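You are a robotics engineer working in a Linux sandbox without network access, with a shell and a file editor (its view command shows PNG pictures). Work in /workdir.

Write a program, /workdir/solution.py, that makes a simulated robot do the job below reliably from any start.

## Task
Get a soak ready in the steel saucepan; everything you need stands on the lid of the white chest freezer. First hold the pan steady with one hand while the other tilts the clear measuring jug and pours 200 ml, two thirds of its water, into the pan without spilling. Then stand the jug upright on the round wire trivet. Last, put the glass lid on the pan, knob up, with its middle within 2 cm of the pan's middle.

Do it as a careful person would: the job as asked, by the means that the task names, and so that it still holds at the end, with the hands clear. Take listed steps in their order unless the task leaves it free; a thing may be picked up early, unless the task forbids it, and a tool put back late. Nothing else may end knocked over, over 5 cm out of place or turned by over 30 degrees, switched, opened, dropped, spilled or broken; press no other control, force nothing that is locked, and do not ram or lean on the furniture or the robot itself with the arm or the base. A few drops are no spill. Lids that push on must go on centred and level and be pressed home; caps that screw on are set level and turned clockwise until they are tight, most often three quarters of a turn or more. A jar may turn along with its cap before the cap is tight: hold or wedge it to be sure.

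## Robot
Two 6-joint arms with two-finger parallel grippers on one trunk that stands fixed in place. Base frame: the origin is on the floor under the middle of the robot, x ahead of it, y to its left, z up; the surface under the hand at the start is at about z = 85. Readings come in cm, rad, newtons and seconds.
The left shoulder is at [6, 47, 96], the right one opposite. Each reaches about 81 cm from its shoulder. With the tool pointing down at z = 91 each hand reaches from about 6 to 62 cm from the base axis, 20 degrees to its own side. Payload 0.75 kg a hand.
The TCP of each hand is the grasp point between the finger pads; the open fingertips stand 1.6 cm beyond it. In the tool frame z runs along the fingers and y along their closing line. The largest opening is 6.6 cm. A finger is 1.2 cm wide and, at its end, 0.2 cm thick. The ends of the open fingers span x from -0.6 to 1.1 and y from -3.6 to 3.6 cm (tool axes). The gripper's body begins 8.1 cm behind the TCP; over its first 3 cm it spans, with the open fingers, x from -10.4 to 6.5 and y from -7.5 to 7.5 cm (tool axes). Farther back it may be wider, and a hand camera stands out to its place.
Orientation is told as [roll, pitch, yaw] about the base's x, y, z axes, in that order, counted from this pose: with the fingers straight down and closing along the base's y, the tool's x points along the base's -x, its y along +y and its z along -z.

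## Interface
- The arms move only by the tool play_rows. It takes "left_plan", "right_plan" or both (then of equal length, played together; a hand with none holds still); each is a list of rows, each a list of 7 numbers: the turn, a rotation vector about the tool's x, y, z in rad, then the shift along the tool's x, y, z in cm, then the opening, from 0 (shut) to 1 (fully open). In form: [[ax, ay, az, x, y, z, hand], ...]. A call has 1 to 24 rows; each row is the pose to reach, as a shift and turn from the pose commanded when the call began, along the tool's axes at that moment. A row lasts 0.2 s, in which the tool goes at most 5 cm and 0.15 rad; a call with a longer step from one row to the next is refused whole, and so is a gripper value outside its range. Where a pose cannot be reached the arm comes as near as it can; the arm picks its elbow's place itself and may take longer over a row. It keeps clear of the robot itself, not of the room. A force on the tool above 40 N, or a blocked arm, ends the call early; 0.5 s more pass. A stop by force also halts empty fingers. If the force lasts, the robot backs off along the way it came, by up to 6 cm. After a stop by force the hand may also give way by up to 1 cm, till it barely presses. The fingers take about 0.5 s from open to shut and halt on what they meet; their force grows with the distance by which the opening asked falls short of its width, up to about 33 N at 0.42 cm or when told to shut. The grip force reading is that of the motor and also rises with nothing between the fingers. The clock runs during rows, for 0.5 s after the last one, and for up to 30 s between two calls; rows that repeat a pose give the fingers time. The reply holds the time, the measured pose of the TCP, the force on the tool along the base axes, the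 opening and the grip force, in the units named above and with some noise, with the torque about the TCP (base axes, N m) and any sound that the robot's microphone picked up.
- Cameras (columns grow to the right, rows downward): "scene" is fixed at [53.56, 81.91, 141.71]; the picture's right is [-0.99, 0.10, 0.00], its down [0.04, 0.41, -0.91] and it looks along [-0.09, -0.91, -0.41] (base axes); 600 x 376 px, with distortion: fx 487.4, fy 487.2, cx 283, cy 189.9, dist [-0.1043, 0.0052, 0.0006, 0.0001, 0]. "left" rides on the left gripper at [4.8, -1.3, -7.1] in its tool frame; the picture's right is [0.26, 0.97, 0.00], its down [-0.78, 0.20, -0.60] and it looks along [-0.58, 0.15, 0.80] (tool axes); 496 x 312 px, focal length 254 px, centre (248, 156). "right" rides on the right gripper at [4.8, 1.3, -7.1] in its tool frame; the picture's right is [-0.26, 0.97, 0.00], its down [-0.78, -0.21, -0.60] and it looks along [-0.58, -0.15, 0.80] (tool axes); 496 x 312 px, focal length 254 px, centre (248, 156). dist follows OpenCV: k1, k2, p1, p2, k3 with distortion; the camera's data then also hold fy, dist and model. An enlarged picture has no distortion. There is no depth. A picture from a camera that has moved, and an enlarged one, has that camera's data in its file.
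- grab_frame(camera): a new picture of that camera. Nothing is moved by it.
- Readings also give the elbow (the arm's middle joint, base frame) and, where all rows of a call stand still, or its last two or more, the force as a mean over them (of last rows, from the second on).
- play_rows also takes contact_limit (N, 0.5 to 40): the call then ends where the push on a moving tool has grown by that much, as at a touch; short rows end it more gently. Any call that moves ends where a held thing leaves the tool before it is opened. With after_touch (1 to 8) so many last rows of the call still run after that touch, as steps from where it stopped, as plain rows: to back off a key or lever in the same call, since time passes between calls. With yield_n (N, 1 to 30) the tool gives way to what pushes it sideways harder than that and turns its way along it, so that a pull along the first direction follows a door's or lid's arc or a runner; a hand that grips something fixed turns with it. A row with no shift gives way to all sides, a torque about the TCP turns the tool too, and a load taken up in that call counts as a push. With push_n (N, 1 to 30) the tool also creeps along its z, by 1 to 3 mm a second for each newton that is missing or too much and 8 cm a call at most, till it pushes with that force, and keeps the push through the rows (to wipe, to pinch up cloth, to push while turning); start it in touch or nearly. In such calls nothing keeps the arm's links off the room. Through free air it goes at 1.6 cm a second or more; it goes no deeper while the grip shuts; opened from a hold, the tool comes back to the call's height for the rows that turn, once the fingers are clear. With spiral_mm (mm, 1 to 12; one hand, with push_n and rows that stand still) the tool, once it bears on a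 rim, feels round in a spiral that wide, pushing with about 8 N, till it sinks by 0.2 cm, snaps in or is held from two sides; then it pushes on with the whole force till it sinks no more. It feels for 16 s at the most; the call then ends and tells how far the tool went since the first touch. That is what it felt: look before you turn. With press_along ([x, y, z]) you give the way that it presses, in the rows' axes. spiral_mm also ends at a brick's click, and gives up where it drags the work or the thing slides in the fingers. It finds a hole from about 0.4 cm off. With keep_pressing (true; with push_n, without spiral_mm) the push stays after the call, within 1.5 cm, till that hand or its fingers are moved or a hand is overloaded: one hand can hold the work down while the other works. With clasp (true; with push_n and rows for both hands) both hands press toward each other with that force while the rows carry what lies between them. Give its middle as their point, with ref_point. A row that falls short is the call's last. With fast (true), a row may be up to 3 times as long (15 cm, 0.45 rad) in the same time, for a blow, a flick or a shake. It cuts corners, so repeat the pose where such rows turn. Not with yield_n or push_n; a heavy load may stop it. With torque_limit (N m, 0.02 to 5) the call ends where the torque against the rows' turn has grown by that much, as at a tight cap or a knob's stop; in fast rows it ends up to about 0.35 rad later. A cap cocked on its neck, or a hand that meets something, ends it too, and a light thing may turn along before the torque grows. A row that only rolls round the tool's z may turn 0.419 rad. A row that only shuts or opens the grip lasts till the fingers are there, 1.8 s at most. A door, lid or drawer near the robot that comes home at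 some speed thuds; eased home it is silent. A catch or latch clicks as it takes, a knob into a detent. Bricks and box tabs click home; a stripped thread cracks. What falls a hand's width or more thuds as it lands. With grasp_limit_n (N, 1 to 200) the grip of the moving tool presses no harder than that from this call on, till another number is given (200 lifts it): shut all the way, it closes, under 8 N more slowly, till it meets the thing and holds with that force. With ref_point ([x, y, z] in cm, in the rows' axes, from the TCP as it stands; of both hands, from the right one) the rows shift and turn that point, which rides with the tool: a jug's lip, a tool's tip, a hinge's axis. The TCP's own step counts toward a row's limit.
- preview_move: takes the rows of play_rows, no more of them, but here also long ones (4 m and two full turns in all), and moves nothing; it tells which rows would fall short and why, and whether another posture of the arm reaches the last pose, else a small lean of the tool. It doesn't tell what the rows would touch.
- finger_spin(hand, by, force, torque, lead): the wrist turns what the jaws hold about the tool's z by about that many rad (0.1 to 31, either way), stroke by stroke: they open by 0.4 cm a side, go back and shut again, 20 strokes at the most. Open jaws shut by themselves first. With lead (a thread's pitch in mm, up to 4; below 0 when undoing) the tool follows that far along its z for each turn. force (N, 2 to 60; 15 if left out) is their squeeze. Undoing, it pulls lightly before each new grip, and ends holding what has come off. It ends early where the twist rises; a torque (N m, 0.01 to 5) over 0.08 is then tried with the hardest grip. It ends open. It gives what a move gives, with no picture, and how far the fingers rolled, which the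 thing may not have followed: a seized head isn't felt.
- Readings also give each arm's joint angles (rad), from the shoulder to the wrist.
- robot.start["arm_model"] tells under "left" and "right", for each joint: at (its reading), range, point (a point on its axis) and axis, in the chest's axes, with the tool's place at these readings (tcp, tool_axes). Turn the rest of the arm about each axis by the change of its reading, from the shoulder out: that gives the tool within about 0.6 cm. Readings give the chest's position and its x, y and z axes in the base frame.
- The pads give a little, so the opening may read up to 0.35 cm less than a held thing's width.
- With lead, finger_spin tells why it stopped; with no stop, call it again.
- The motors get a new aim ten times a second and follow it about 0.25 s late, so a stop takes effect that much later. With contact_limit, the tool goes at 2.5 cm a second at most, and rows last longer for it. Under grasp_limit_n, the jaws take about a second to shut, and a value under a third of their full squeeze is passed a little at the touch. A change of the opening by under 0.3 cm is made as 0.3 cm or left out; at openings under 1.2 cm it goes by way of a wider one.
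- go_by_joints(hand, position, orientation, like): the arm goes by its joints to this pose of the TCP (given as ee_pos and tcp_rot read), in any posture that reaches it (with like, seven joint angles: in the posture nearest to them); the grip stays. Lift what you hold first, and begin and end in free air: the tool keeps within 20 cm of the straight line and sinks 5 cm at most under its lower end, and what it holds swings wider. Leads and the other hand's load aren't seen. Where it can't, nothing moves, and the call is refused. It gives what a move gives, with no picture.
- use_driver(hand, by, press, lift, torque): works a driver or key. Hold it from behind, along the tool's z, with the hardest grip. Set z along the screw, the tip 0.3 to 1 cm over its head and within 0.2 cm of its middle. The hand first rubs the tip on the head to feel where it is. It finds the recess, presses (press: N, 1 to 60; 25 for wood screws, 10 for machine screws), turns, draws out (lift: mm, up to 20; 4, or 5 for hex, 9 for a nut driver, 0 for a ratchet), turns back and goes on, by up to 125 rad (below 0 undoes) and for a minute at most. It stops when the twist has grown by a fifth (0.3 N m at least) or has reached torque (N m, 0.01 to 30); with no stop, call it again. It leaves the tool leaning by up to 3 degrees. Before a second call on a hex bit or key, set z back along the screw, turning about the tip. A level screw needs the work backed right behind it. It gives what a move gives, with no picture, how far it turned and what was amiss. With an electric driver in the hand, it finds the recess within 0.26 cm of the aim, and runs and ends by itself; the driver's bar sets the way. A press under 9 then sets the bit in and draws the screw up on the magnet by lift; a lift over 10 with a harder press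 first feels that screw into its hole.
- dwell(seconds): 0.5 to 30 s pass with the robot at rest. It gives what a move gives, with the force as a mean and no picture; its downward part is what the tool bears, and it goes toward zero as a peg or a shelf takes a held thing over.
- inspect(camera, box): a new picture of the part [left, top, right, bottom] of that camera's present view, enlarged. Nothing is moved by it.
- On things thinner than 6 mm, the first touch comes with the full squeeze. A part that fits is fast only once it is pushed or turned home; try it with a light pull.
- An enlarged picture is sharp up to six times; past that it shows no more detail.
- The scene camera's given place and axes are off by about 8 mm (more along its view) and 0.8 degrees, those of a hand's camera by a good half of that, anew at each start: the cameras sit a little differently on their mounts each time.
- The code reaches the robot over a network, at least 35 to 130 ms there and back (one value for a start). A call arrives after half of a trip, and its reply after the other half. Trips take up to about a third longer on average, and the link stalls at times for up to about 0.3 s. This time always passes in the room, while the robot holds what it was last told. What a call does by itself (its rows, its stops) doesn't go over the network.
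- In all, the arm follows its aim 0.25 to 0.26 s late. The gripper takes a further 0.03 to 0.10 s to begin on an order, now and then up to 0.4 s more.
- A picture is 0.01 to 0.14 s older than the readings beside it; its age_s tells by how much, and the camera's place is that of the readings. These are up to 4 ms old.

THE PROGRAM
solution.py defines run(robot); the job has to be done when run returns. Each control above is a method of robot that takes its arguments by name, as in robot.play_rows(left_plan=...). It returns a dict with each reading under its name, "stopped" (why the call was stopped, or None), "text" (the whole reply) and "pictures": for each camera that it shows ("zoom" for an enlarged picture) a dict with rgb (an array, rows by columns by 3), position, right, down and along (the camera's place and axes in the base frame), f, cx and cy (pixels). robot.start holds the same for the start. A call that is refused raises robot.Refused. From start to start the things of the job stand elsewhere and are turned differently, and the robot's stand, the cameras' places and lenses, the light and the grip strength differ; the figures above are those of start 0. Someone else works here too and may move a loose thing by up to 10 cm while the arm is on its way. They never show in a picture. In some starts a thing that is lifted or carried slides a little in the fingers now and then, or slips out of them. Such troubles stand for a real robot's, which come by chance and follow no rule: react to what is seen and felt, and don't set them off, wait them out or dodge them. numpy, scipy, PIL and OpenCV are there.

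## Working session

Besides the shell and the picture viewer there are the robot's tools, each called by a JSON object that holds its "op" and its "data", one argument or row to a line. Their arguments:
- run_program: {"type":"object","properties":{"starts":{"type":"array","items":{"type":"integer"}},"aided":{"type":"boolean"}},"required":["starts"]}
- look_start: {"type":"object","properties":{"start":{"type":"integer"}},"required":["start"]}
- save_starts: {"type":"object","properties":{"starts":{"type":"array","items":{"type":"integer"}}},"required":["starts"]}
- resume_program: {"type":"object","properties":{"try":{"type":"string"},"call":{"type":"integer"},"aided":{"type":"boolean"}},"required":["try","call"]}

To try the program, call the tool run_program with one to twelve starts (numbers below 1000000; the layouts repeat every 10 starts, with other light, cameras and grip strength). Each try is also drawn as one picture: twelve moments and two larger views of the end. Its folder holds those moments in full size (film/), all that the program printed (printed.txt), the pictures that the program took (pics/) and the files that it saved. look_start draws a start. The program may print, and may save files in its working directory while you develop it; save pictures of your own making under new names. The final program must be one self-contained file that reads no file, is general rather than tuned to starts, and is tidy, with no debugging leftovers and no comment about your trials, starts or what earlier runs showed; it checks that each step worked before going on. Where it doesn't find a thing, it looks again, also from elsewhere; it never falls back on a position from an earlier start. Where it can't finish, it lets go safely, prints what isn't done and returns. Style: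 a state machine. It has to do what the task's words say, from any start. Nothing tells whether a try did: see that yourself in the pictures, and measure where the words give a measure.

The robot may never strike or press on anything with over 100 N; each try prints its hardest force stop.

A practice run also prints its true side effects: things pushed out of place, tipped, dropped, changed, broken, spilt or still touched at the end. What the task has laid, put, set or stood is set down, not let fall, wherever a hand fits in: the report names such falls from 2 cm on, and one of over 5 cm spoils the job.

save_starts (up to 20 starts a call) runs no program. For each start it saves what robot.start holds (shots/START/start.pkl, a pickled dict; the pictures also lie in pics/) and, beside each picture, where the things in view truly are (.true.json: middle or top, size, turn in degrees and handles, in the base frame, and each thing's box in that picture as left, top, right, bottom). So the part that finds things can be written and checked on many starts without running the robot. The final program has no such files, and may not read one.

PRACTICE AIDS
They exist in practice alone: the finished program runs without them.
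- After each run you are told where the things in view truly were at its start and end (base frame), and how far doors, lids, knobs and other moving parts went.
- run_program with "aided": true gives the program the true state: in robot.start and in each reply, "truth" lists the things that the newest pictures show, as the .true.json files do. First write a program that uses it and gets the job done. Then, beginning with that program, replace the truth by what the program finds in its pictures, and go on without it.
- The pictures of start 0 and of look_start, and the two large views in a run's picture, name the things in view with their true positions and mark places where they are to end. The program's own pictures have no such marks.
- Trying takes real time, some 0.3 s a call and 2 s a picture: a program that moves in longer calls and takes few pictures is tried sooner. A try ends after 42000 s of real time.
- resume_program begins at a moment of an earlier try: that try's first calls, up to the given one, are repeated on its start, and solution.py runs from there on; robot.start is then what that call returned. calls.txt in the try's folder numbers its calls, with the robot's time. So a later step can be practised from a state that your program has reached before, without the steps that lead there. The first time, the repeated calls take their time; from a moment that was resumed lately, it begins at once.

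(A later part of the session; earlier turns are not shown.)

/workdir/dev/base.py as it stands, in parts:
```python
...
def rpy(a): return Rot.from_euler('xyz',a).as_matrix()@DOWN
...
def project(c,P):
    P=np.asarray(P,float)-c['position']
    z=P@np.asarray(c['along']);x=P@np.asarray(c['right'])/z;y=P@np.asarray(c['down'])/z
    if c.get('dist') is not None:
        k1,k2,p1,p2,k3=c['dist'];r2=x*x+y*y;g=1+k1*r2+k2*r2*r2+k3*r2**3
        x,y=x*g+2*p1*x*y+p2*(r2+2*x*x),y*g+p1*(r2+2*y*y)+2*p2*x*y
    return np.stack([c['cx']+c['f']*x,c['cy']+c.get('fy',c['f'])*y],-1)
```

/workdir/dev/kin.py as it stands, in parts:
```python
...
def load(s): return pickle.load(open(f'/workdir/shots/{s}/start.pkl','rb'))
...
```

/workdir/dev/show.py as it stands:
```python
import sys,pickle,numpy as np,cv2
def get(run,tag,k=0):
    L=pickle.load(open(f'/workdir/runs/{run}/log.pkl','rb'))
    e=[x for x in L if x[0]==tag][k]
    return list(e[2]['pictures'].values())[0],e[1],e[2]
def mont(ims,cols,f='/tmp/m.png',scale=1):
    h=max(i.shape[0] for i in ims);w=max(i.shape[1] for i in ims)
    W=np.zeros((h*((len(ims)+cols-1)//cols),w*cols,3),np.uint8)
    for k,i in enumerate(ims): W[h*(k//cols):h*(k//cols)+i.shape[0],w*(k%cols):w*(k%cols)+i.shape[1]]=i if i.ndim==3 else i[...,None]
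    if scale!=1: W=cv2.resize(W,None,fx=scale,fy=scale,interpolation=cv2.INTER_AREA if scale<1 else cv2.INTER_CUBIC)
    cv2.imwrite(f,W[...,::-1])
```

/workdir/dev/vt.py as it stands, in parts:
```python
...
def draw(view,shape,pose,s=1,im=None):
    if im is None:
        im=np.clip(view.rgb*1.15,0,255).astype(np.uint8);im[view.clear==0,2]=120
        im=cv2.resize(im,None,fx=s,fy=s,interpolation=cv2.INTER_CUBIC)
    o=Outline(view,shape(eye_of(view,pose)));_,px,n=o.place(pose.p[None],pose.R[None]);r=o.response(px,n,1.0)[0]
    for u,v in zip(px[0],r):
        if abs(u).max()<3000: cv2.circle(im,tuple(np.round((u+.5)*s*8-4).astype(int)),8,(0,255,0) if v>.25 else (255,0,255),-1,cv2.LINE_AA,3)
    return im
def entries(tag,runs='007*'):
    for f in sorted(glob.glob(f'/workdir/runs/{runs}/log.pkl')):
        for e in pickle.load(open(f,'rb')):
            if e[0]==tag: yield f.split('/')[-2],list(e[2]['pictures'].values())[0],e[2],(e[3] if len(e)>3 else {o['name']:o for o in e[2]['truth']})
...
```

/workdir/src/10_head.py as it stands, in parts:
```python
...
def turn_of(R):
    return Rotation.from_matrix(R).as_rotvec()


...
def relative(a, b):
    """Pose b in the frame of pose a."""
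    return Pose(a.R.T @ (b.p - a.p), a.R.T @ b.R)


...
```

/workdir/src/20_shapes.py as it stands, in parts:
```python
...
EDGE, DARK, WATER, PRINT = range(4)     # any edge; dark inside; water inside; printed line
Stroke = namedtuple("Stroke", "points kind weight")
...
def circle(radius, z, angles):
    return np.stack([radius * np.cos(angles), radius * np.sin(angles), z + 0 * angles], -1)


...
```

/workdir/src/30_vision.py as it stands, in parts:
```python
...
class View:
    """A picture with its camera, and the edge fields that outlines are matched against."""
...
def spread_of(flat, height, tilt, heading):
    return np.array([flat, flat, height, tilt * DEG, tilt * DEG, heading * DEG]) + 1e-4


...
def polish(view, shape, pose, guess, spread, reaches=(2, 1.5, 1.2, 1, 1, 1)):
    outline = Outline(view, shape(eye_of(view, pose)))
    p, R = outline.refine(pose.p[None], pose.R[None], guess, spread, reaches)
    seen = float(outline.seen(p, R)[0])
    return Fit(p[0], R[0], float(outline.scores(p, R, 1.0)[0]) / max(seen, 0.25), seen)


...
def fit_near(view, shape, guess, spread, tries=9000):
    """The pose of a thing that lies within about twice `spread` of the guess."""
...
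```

View /tmp/m.png

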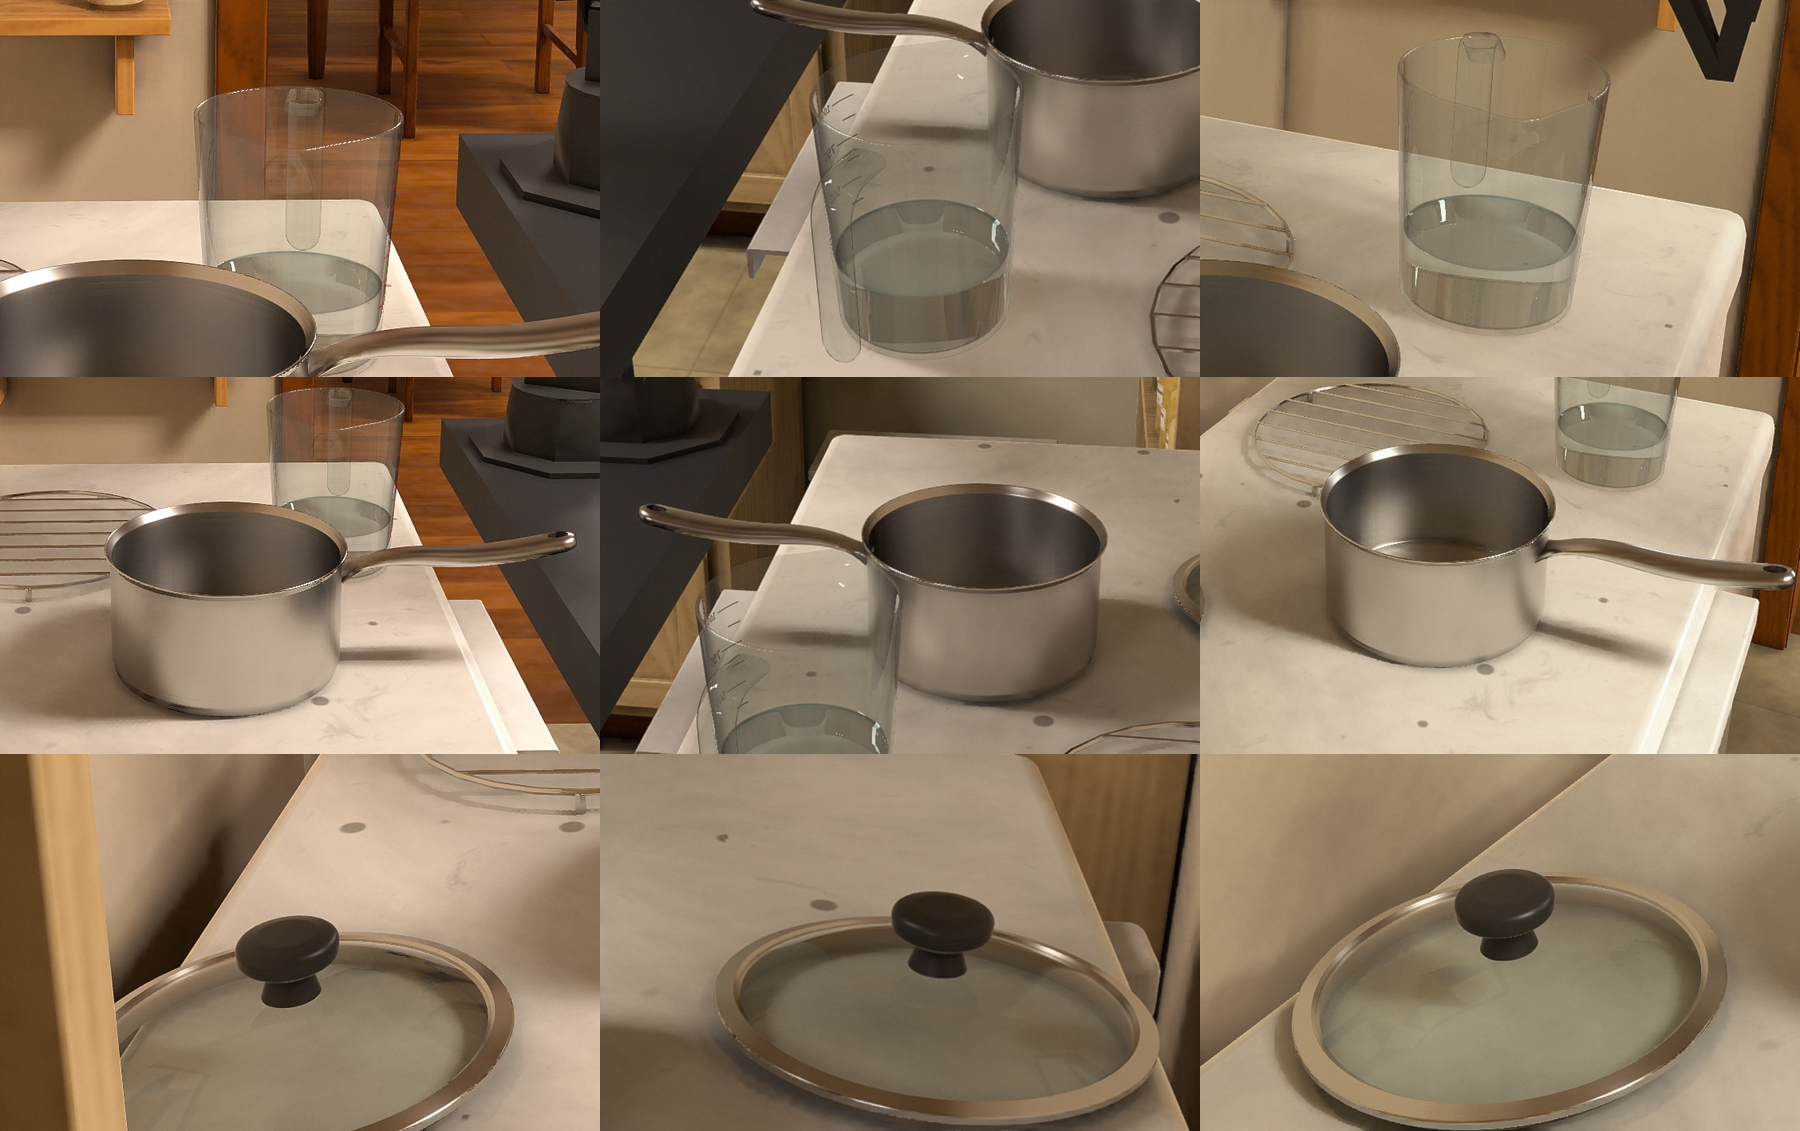

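```bash
cd /workdir; cat > /tmp/a.py <<'E'
exec(open('/workdir/dev/vt.py').read())
ims=[]
for tag in ['topjug','prepinch','pre','prepan','toplid','prelid','overpan']:
    es=list(entries(tag));print(tag,len(es),[e[0][4:] for e in es])
    for run,pic,r,T in es[:3]:
        ims.append(np.asarray(pic['rgb']).astype(np.uint8))
mont(ims,4)
print(r.keys(),pic.keys())
E
python /tmp/a.py
```

```text
topjug 8 ['start12', 'start16', 'start17', 'start18', 'start3', 'start5', 'start8', 'start9']
prepinch 10 ['start18', 'start18', 'start3', 'start3', 'start5', 'start5', 'start8', 'start8', 'start9', 'start9']
pre 16 ['start12', 'start12', 'start16', 'start16', 'start17', 'start17', 'start18', 'start18', 'start3', 'start3', 'start5', 'start5', 'start8', 'start8', 'start9', 'start9']
prepan 24 ['start12', 'start12', 'start12', 'start16', 'start16', 'start16', 'start17', 'start17', 'start17', 'start18', 'start18', 'start18', 'start3', 'start3', 'start3', 'start5', 'start5', 'start5', 'start8', 'start8', 'start8', 'start9', 'start9', 'start9']
toplid 8 ['start12', 'start16', 'start17', 'start18', 'start3', 'start5', 'start8', 'start9']
prelid 24 ['start12', 'start12', 'start12', 'start16', 'start16', 'start16', 'start17', 'start17', 'start17', 'start18', 'start18', 'start18', 'start3', 'start3', 'start3', 'start5', 'start5', 'start5', 'start8', 'start8', 'start8', 'start9', 'start9', 'start9']
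overpan 8 ['start12', 'start16', 'start17', 'start18', 'start3', 'start5', 'start8', 'start9']
dict_keys(['stopped', 'text', 'taken', 'truth', 'pictures']) dict_keys(['position', 'right', 'down', 'along', 'f', 'cx', 'cy', 'age_s', 'rgb'])
```

View /tmp/m.png

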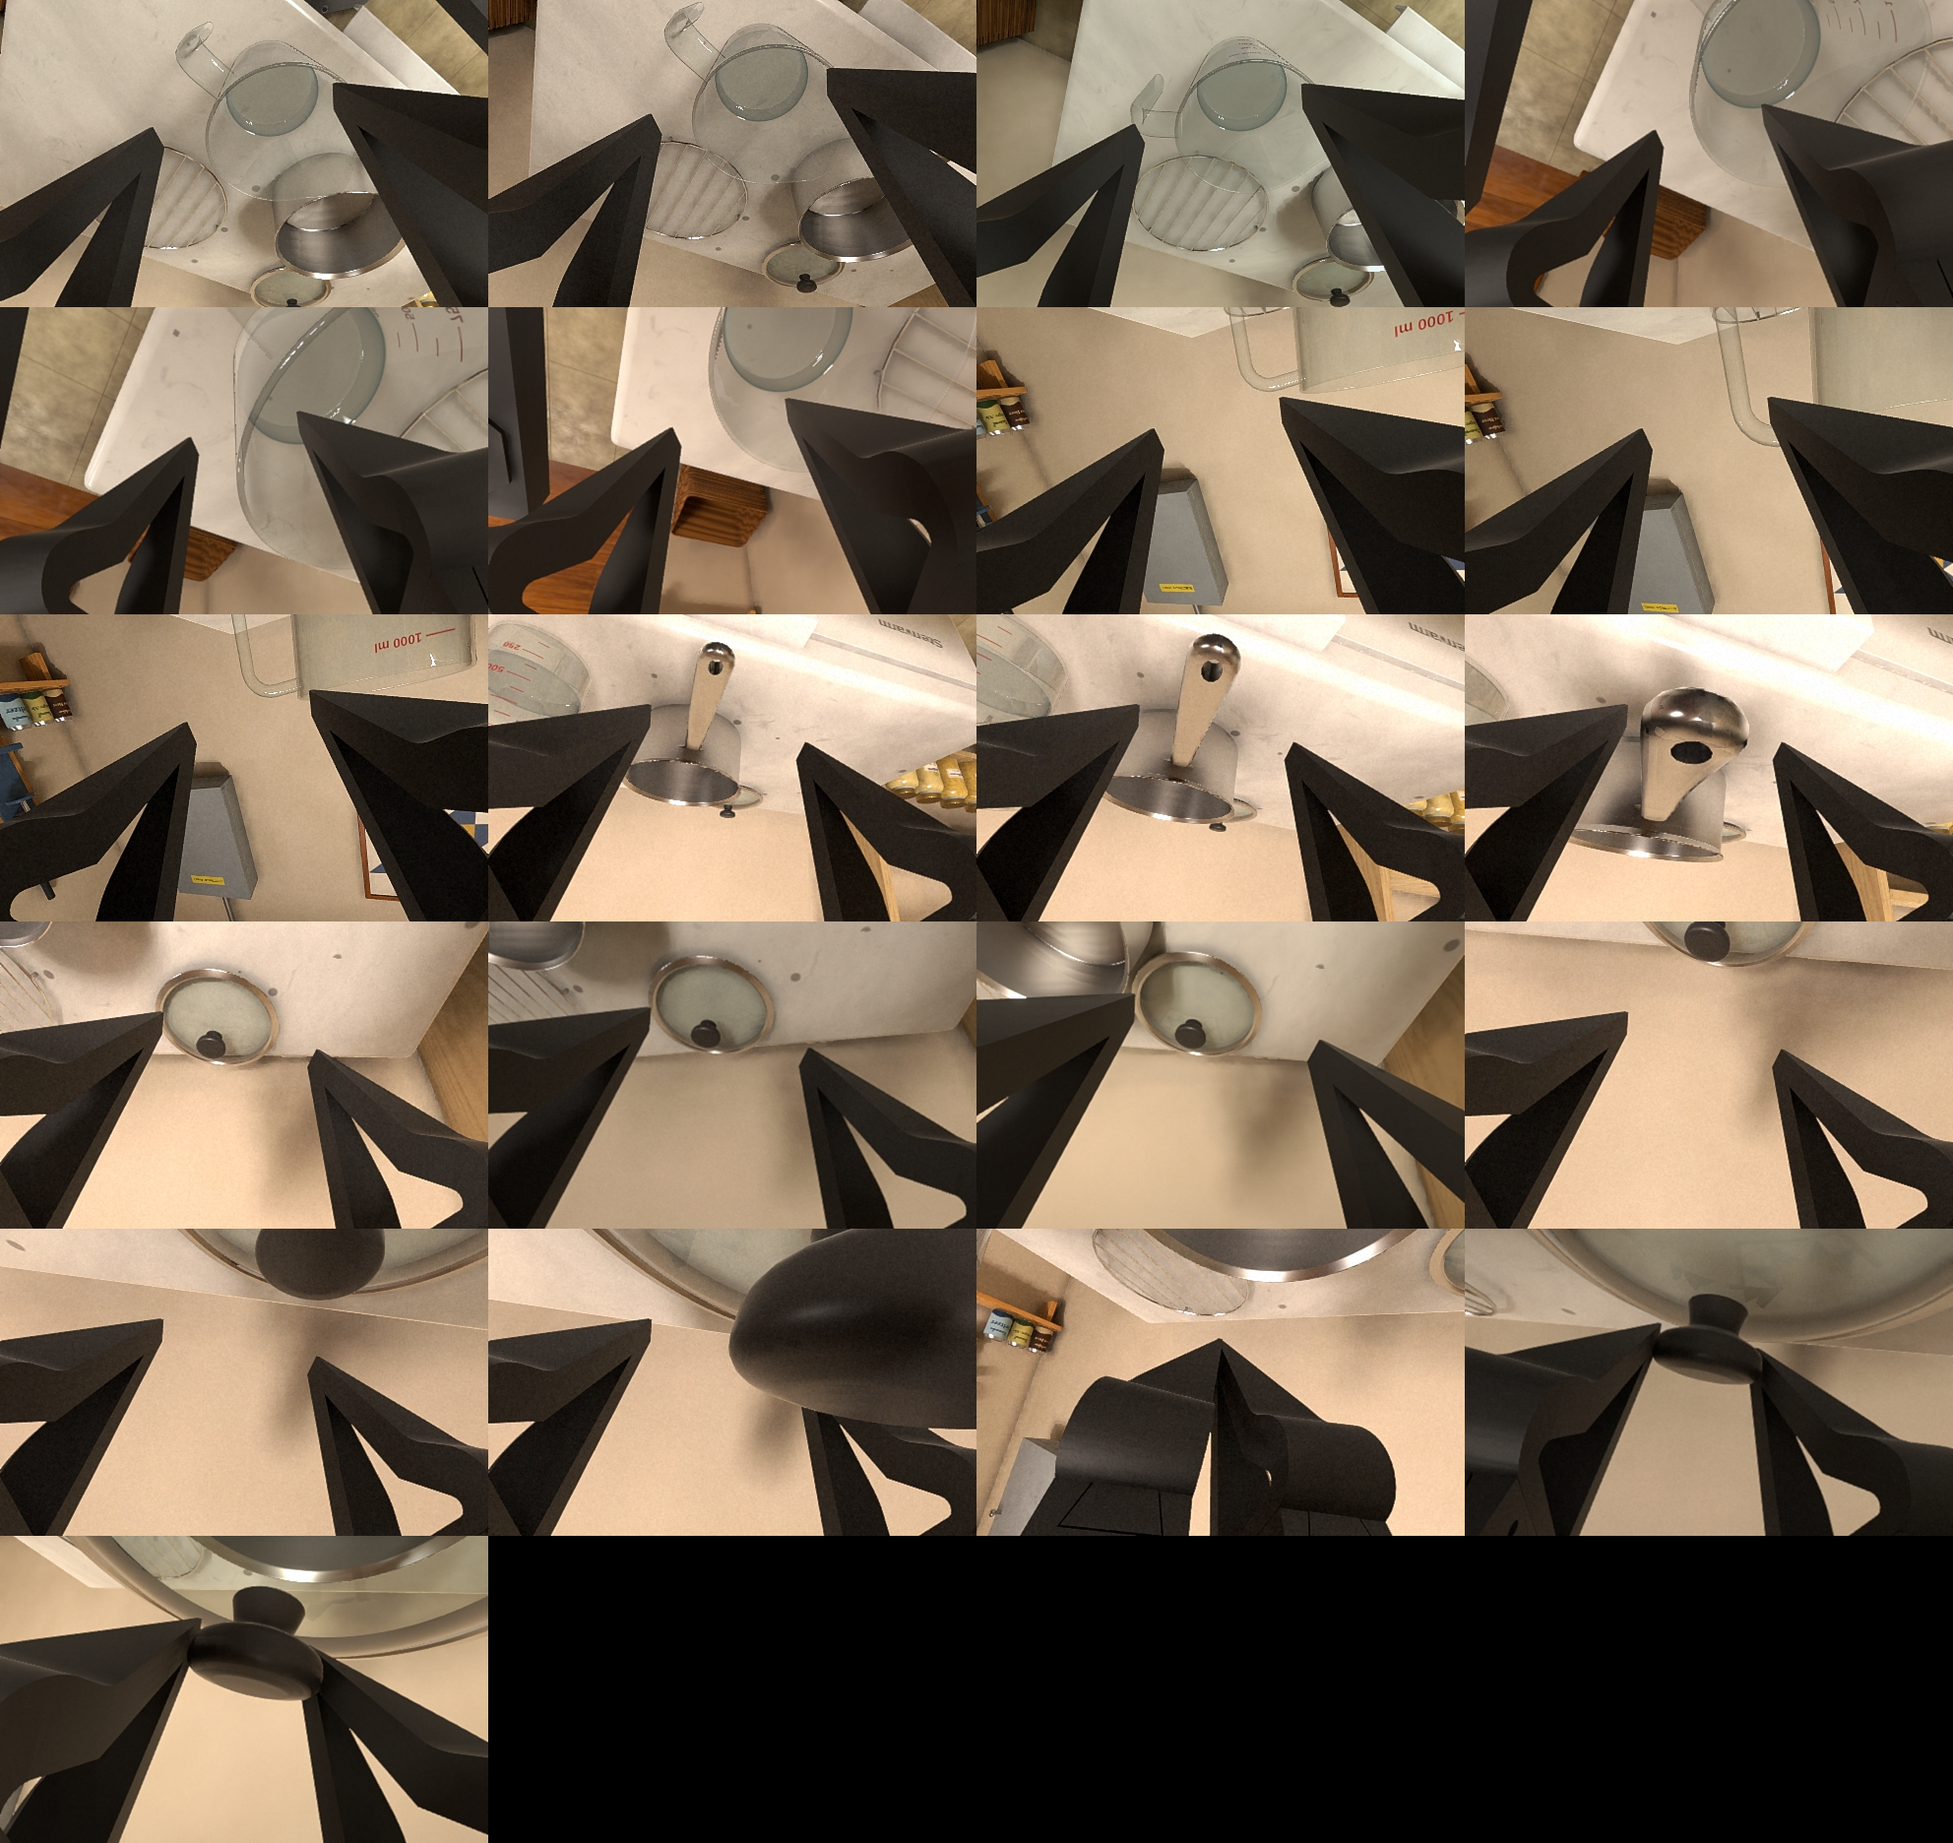

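```bash
cd /workdir; cat > /tmp/a.py <<'E'
exec(open('/workdir/dev/vt.py').read())
import base
L=pickle.load(open('/workdir/runs/007_start3/log.pkl','rb'))
for e in L[:8]: print(e[0],type(e[1]),list(e[1].keys())[:30] if isinstance(e[1],dict) else e[1],list(e[2]['pictures']))
for s in range(20):
    S=pickle.load(open(f'/workdir/shots/{s}/start.pkl','rb'))
    o=[]
    for h in ['left','right']:
        c=S['pictures'][h];R=base.rpy(S[h+'_tcp_rot']);p=np.array(S[h+'_ee_pos'])
        o.append((R.T@(c['position']-p),R.T@np.array(c['along']),round(c['f'])))
    print(s,o,c['rgb'].shape,c.get('dist'))
E
python /tmp/a.py
```

```text
table <class 'dict'> ['stopped', 'text', 'clock', 'left_ee_pos', 'left_tcp_rot', 'left_ft_force', 'left_ft_torque', 'left_finger_gap', 'left_finger_force', 'left_joint angles', 'left_elbow', 'right_ee_pos', 'right_tcp_rot', 'right_ft_force', 'right_ft_torque', 'right_finger_gap', 'right_finger_force', 'right_joint angles', 'right_elbow', 'chest position', 'chest axes', 'truth', 'pictures', 'arm_model'] ['zoom']
zjug <class 'dict'> ['stopped', 'text', 'clock', 'left_ee_pos', 'left_tcp_rot', 'left_ft_force', 'left_ft_torque', 'left_finger_gap', 'left_finger_force', 'left_joint angles', 'left_elbow', 'right_ee_pos', 'right_tcp_rot', 'right_ft_force', 'right_ft_torque', 'right_finger_gap', 'right_finger_force', 'right_joint angles', 'right_elbow', 'chest position', 'chest axes', 'truth', 'pictures', 'arm_model'] ['zoom']
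zpan <class 'dict'> ['stopped', 'text', 'clock', 'left_ee_pos', 'left_tcp_rot', 'left_ft_force', 'left_ft_torque', 'left_finger_gap', 'left_finger_force', 'left_joint angles', 'left_elbow', 'right_ee_pos', 'right_tcp_rot', 'right_ft_force', 'right_ft_torque', 'right_finger_gap', 'right_finger_force', 'right_joint angles', 'right_elbow', 'chest position', 'chest axes', 'truth', 'pictures', 'arm_model'] ['zoom']
zlid <class 'dict'> ['stopped', 'text', 'clock', 'left_ee_pos', 'left_tcp_rot', 'left_ft_force', 'left_ft_torque', 'left_finger_gap', 'left_finger_force', 'left_joint angles', 'left_elbow', 'right_ee_pos', 'right_tcp_rot', 'right_ft_force', 'right_ft_torque', 'right_finger_gap', 'right_finger_force', 'right_joint angles', 'right_elbow', 'chest position', 'chest axes', 'truth', 'pictures', 'arm_model'] ['zoom']
ztrivet <class 'dict'> ['stopped', 'text', 'clock', 'left_ee_pos', 'left_tcp_rot', 'left_ft_force', 'left_ft_torque', 'left_finger_gap', 'left_finger_force', 'left_joint angles', 'left_elbow', 'right_ee_pos', 'right_tcp_rot', 'right_ft_force', 'right_ft_torque', 'right_finger_gap', 'right_finger_force', 'right_joint angles', 'right_elbow', 'chest position', 'chest axes', 'truth', 'pictures', 'arm_model'] ['zoom']
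toppan <class 'dict'> ['stopped', 'text', 'clock', 'left_ee_pos', 'left_tcp_rot', 'left_ft_force', 'left_ft_torque', 'left_finger_gap', 'left_finger_force', 'left_joint angles', 'left_elbow', 'right_ee_pos', 'right_tcp_rot', 'right_ft_force', 'right_ft_torque', 'right_finger_gap', 'right_finger_force', 'right_joint angles', 'right_elbow', 'chest position', 'chest axes', 'truth', 'pictures'] ['left']
topjug <class 'dict'> ['stopped', 'text', 'clock', 'left_ee_pos', 'left_tcp_rot', 'left_ft_force', 'left_ft_torque', 'left_finger_gap', 'left_finger_force', 'left_joint angles', 'left_elbow', 'right_ee_pos', 'right_tcp_rot', 'right_ft_force', 'right_ft_torque', 'right_finger_gap', 'right_finger_force', 'right_joint angles', 'right_elbow', 'chest position', 'chest axes', 'truth', 'pictures'] ['right']
prepinch <class 'dict'> ['stopped', 'text', 'clock', 'left_ee_pos', 'left_tcp_rot', 'left_ft_force', 'left_mean force', 'left_ft_torque', 'left_finger_gap', 'left_finger_force', 'left_joint angles', 'left_elbow', 'right_ee_pos', 'right_tcp_rot', 'right_ft_force', 'right_mean force', 'right_ft_torque', 'right_finger_gap', 'right_finger_force', 'right_joint angles', 'right_elbow', "right joints allow a turn about the tool's z of", 'chest position', 'chest axes', 'truth', 'pictures'] ['right']
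0 [(array([ 4.82, -1.36, -7.09]), array([-0.58,  0.15,  0.8 ]), 254), (array([ 4.81,  1.33, -7.01]), array([-0.58, -0.15,  0.8 ]), 254)] (312, 496, 3) None
1 [(array([ 4.73, -1.31, -7.12]), array([-0.58,  0.15,  0.8 ]), 254), (array([ 4.84,  1.29, -7.02]), array([-0.58, -0.15,  0.8 ]), 254)] (312, 496, 3) None
2 [(array([ 4.79, -1.36, -7.09]), array([-0.58,  0.16,  0.8 ]), 254), (array([ 4.77,  1.3 , -7.07]), array([-0.58, -0.15,  0.8 ]), 254)] (312, 496, 3) None
3 [(array([ 4.83, -1.19, -7.12]), array([-0.58,  0.15,  0.8 ]), 254), (array([ 4.81,  1.24, -7.06]), array([-0.58, -0.15,  0.8 ]), 254)] (312, 496, 3) None
4 [(array([ 4.82, -1.22, -7.11]), array([-0.58,  0.15,  0.8 ]), 254), (array([ 4.77,  1.23, -7.02]), array([-0.58, -0.15,  0.8 ]), 254)] (312, 496, 3) None
5 [(array([ 4.73, -1.24, -7.08]), array([-0.58,  0.15,  0.8 ]), 254), (array([ 4.83,  1.27, -7.01]), array([-0.58, -0.15,  0.8 ]), 254)] (312, 496, 3) None
6 [(array([ 4.79, -1.19, -7.1 ]), array([-0.58,  0.15,  0.8 ]), 254), (array([ 4.84,  1.28, -7.04]), array([-0.58, -0.15,  0.8 ]), 254)] (312, 496, 3) None
7 [(array([ 4.85, -1.22, -7.13]), array([-0.58,  0.15,  0.8 ]), 254), (array([ 4.83,  1.25, -7.02]), array([-0.58, -0.15,  0.8 ]), 254)] (312, 496, 3) None
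8 [(array([ 4.88, -1.28, -7.12]), array([-0.58,  0.15,  0.8 ]), 254), (array([ 4.79,  1.26, -7.03]), array([-0.58, -0.15,  0.8 ]), 254)] (312, 496, 3) None
9 [(array([ 4.84, -1.32, -7.11]), array([-0.58,  0.15,  0.8 ]), 254), (array([ 4.8 ,  1.27, -7.02]), array([-0.58, -0.15,  0.8 ]), 254)] (312, 496, 3) None
10 [(array([ 4.84, -1.33, -7.13]), array([-0.58,  0.15,  0.8 ]), 254), (array([ 4.87,  1.33, -6.94]), array([-0.58, -0.15,  0.8 ]), 254)] (312, 496, 3) None
11 [(array([ 4.8 , -1.2 , -7.12]), array([-0.58,  0.15,  0.8 ]), 254), (array([ 4.81,  1.24, -6.99]), array([-0.58, -0.15,  0.8 ]), 254)] (312, 496, 3) None
12 [(array([ 4.75, -1.3 , -7.11]), array([-0.58,  0.15,  0.8 ]), 254), (array([ 4.83,  1.31, -7.02]), array([-0.58, -0.15,  0.8 ]), 254)] (312, 496, 3) None
13 [(array([ 4.84, -1.33, -7.09]), array([-0.58,  0.15,  0.8 ]), 254), (array([ 4.8 ,  1.28, -6.99]), array([-0.58, -0.15,  0.8 ]), 254)] (312, 496, 3) None
14 [(array([ 4.85, -1.33, -7.12]), array([-0.58,  0.15,  0.8 ]), 254), (array([ 4.94,  1.3 , -6.92]), array([-0.58, -0.15,  0.8 ]), 254)] (312, 496, 3) None
15 [(array([ 4.77, -1.36, -7.11]), array([-0.58,  0.15,  0.8 ]), 254), (array([ 4.8 ,  1.32, -7.  ]), array([-0.58, -0.15,  0.8 ]), 254)] (312, 496, 3) None
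16 [(array([ 4.74, -1.27, -7.12]), array([-0.58,  0.15,  0.8 ]), 254), (array([ 4.85,  1.28, -7.04]), array([-0.58, -0.15,  0.8 ]), 254)] (312, 496, 3) None
17 [(array([ 4.83, -1.23, -7.11]), array([-0.58,  0.15,  0.8 ]), 254), (array([ 4.78,  1.28, -7.02]), array([-0.58, -0.16,  0.8 ]), 254)] (312, 496, 3) None
18 [(array([ 4.72, -1.25, -7.11]), array([-0.58,  0.15,  0.8 ]), 254), (array([ 4.78,  1.28, -6.95]), array([-0.58, -0.15,  0.8 ]), 254)] (312, 496, 3) None
19 [(array([ 4.84, -1.3 , -7.1 ]), array([-0.58,  0.15,  0.8 ]), 254), (array([ 4.8 ,  1.29, -7.02]), array([-0.58, -0.15,  0.8 ]), 254)] (312, 496, 3) None
```

```bash
cd /workdir; cat >> dev/vt.py <<'E'
import base
def hand_entries(tag,runs='007*'):
    for f in sorted(glob.glob(f'/workdir/runs/{runs}/log.pkl')):
        for e in pickle.load(open(f,'rb')):
            if e[0]==tag:
                h,pic=list(e[2]['pictures'].items())[0];r=e[1]
                yield f.split('/')[-2],pic,h,Pose(np.array(r[h+'_ee_pos']),base.rpy(r[h+'_tcp_rot'])),r[h+'_finger_gap'],(e[3] if len(e)>3 else {o['name']:o for o in e[2]['truth']})
def start_of(s): return pickle.load(open(f'/workdir/shots/{s}/start.pkl','rb'))
E
cat > /tmp/a.py <<'E'
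exec(open('/workdir/dev/vt.py').read())
ims=[]
for tag,k in [('toplid',0),('toplid',2),('pre',0),('prepinch',0)]:
    run,pic,h,tcp,g,T=list(hand_entries(tag))[k]
    v=View(pic);im=(255*(v.rgb/255)**.55).astype(np.uint8);im=cv2.resize(im,None,fx=2,fy=2,interpolation=cv2.INTER_CUBIC)
    print(g)
    for s in (1,-1):
        for z in np.arange(1.6,-5,-1):
            for x,c in [(-.6,(255,0,0)),(.6,(0,255,0))]:
                u=v.project(tcp.p+tcp.R@[x,s*g/2,z]);cv2.circle(im,tuple(((u+.5)*2).astype(int)),2,c,-1)
    ims.append(im)
mont(ims,2)
ims=[]
for s in range(8):
    S=start_of(s);ims+= [S['pictures']['left']['rgb'],S['pictures']['right']['rgb']]
mont(ims,4,'/tmp/m2.png')
E
python /tmp/a.py
```

```text
6.54
6.58
4.58
4.6
```

View /tmp/m.png

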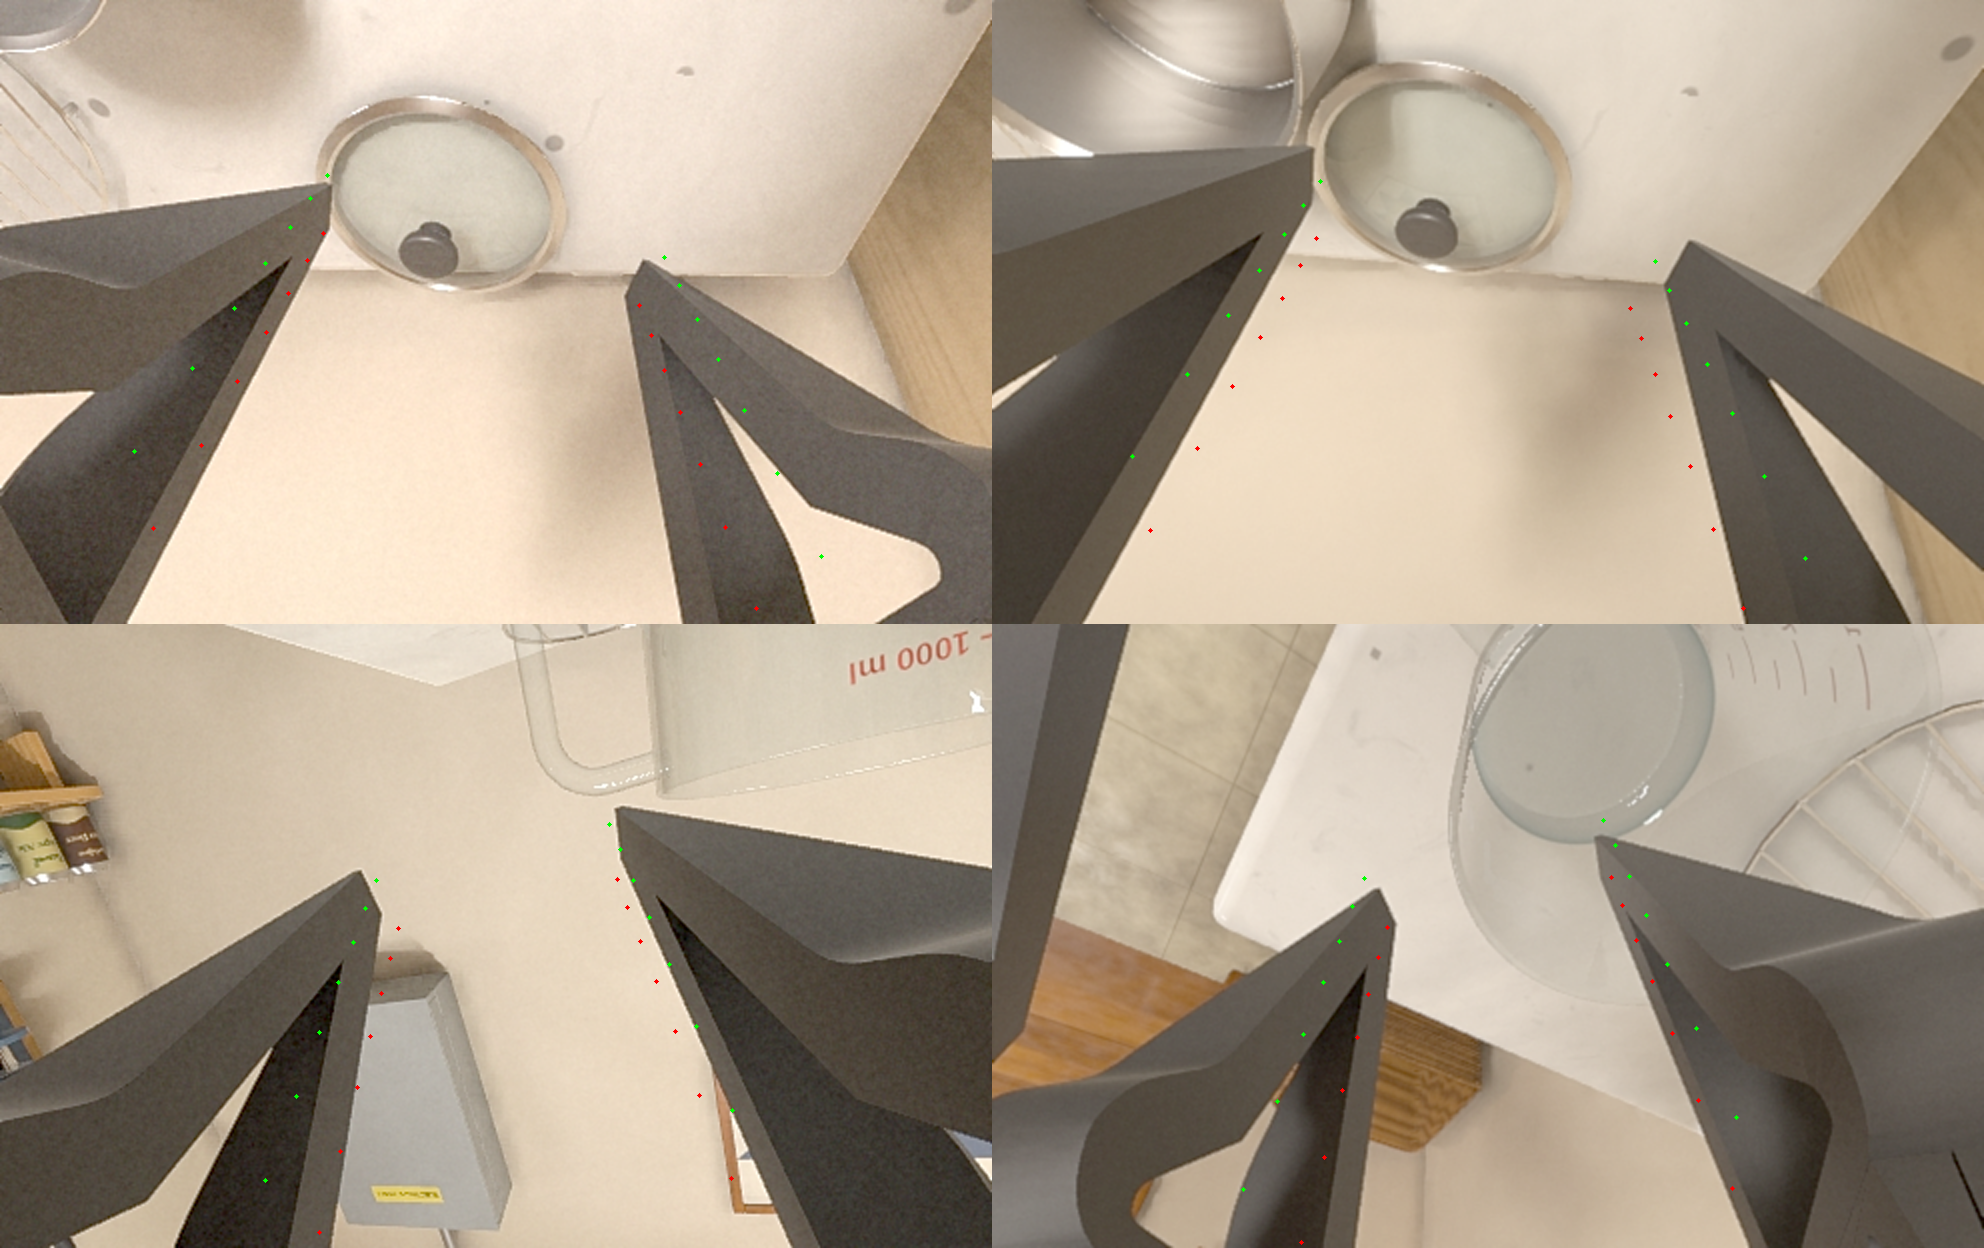

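View /tmp/m2.png

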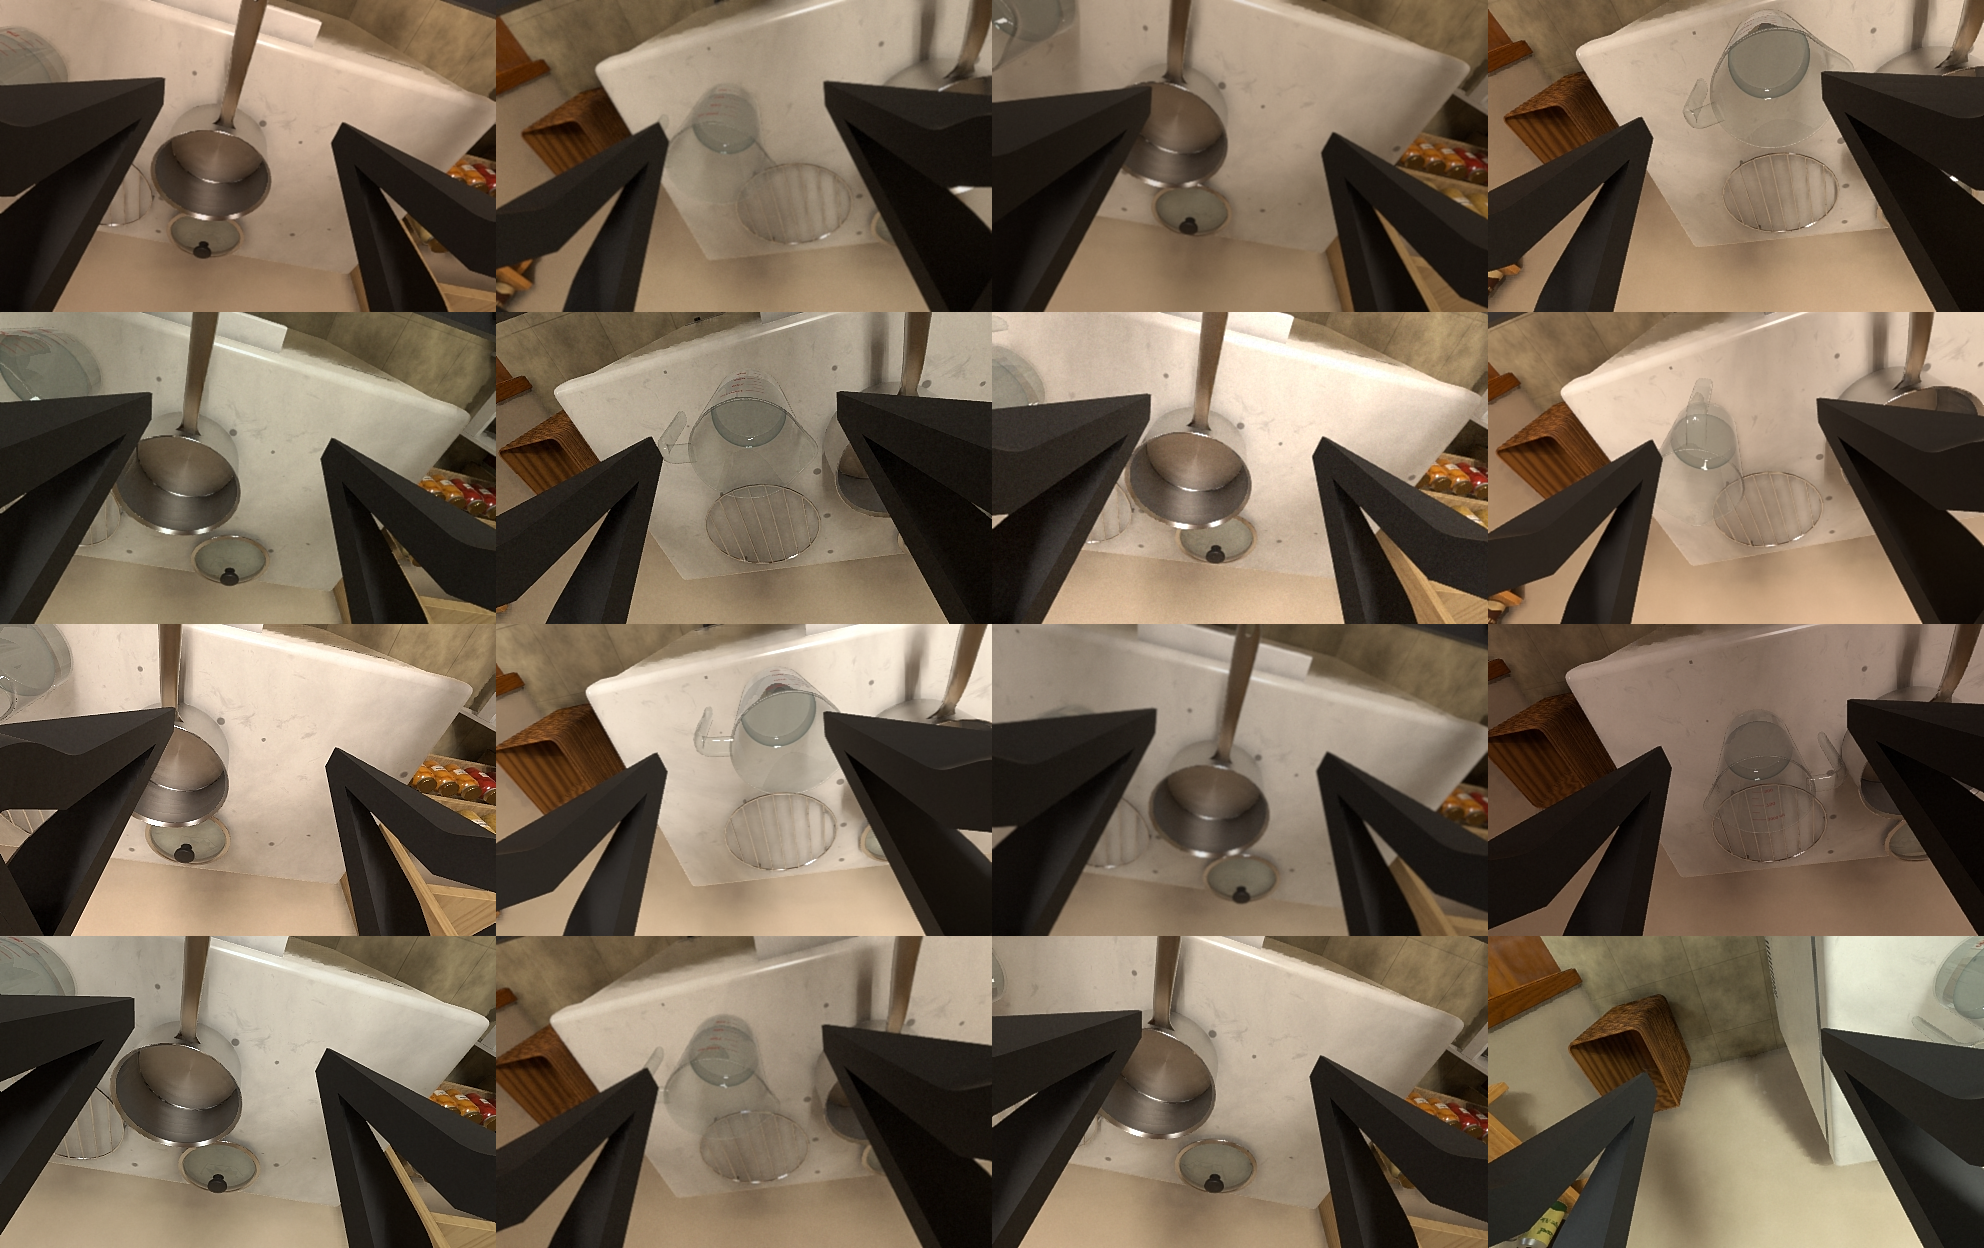

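```bash
cd /workdir; cat >> src/20_shapes.py <<'E'
TIP_Z, TIP_BACK, TIP_FRONT, TIP_THICK, FINGER_BACK, FINGER_FRONT, FINGER_OUT = 1.6, 0.55, 0.55, 0.2, 0.05, 0.35, 0.35


def fingers(gap):
    """The fingers as their own camera sees them, in the tool's frame."""
    t = np.linspace(0, 4.2, 15)
    inner = np.stack([-TIP_BACK - FINGER_BACK * t, gap / 2 + 0 * t, TIP_Z - t], -1)
    outer = np.stack([TIP_FRONT + FINGER_FRONT * t, gap / 2 + TIP_THICK + FINGER_OUT * t, TIP_Z - t], -1)
    tip = np.linspace([TIP_FRONT, gap / 2, TIP_Z], inner[0], 7)
    return [Stroke((edge * [1, side, 1])[::side], DARK, 1.0) for edge in (outer[::-1], tip, inner) for side in (1, -1)]


E
cat > dev/calib.py <<'E'
def calibrate(items,names,steps=(0.12,0.06,0.03,0.015),verbose=True):
    "items: [view,shape,pose,guess,spread]"
    G=globals()
    def get(n):
        return G[n[0]][n[1]] if isinstance(n,tuple) else G[n]
    def put(n,v):
        if isinstance(n,tuple): G[n[0]][n[1]]=v
        else: G[n]=v
    def total(keep=False,reaches=(1.2,1,1)):
        t=0
        for it in items:
            f=polish(it[0],it[1],it[2],it[3],it[4],reaches);t+=f.score
            if keep: it[2]=f
        return t/len(items)
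    for st in steps:
        for n,k in names:
            v0=get(n);best=(total(True),v0)
            for d in (1,-1):
                v=v0
                while True:
                    v+=d*st*k;put(n,v);t=total()
                    if t>best[0]: best=(t,v)
                    else: break
                if best[1]!=v0: break
            put(n,best[1])
        if verbose: print(st,round(total(True),4),{(n if isinstance(n,str) else f'{n[0]}{n[1]}'):round(float(get(n)),3) for n,_ in names},flush=True)
E
cat > /tmp/a.py <<'E'
exec(open('/workdir/dev/vt.py').read());exec(open('/workdir/dev/calib.py').read())
items=[]
sp=spread_of(.35,.35,.5,.5)
for s in range(20):
    S=start_of(s)
    for h in ['left','right']:
        v=View(S['pictures'][h]);tcp=Pose(np.array(S[h+'_ee_pos']),base.rpy(S[h+'_tcp_rot']))
        sh=lambda e:fingers(6.6)
        f=fit_near(v,sh,tcp,sp,1500);items.append([v,sh,f,tcp,sp])
print([round(i[2].score,2) for i in items])
calibrate(items,[('FINGER_BACK',.3),('FINGER_FRONT',.3),('FINGER_OUT',.3),('TIP_THICK',.5),('TIP_BACK',.5),('TIP_FRONT',.5)])
d=np.array([np.r_[relative(i[3],i[2]).p,turn_of(relative(i[3],i[2]).R)/DEG,i[2].score] for i in items])
print(d[::2].mean(0),d[1::2].mean(0),d.std(0),np.abs(d).max(0),d[:,6].min())
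mont([draw(i[0],i[1],i[2]) for i in items[:16]],4)
E
time python /tmp/a.py
```

```text
[0.58, 0.55, 0.45, 0.51, 0.54, 0.53, 0.55, 0.58, 0.5, 0.57, 0.59, 0.54, 0.46, 0.52, 0.5, 0.43, 0.48, 0.57, 0.5, 0.53, 0.55, 0.51, 0.54, 0.55, 0.63, 0.53, 0.56, 0.52, 0.49, 0.44, 0.55, 0.35, 0.5, 0.53, 0.51, 0.58, 0.47, 0.47, 0.54, 0.54]
0.12 0.837 {'FINGER_BACK': 0.122, 'FINGER_FRONT': 0.242, 'FINGER_OUT': 0.314, 'TIP_THICK': 0.08, 'TIP_BACK': 0.55, 'TIP_FRONT': 0.55}
0.06 0.8595 {'FINGER_BACK': 0.14, 'FINGER_FRONT': 0.242, 'FINGER_OUT': 0.296, 'TIP_THICK': 0.02, 'TIP_BACK': 0.55, 'TIP_FRONT': 0.55}
0.03 0.871 {'FINGER_BACK': 0.158, 'FINGER_FRONT': 0.233, 'FINGER_OUT': 0.305, 'TIP_THICK': 0.005, 'TIP_BACK': 0.535, 'TIP_FRONT': 0.55}
0.015 0.8738 {'FINGER_BACK': 0.163, 'FINGER_FRONT': 0.233, 'FINGER_OUT': 0.309, 'TIP_THICK': -0.002, 'TIP_BACK': 0.52, 'TIP_FRONT': 0.55}
[ 0.47 -0.13 -0.02 -0.72 -0.12  0.1   0.93] [ 0.45  0.1   0.04  0.61 -0.11  0.01  0.81] [0.35 0.29 0.36 0.7  0.15 0.2  0.12] [1.09 0.77 0.81 1.15 0.41 0.44 1.  ] 0.32361322987982644
real	0m6.729s
user	0m6.432s
sys	0m0.451s
```

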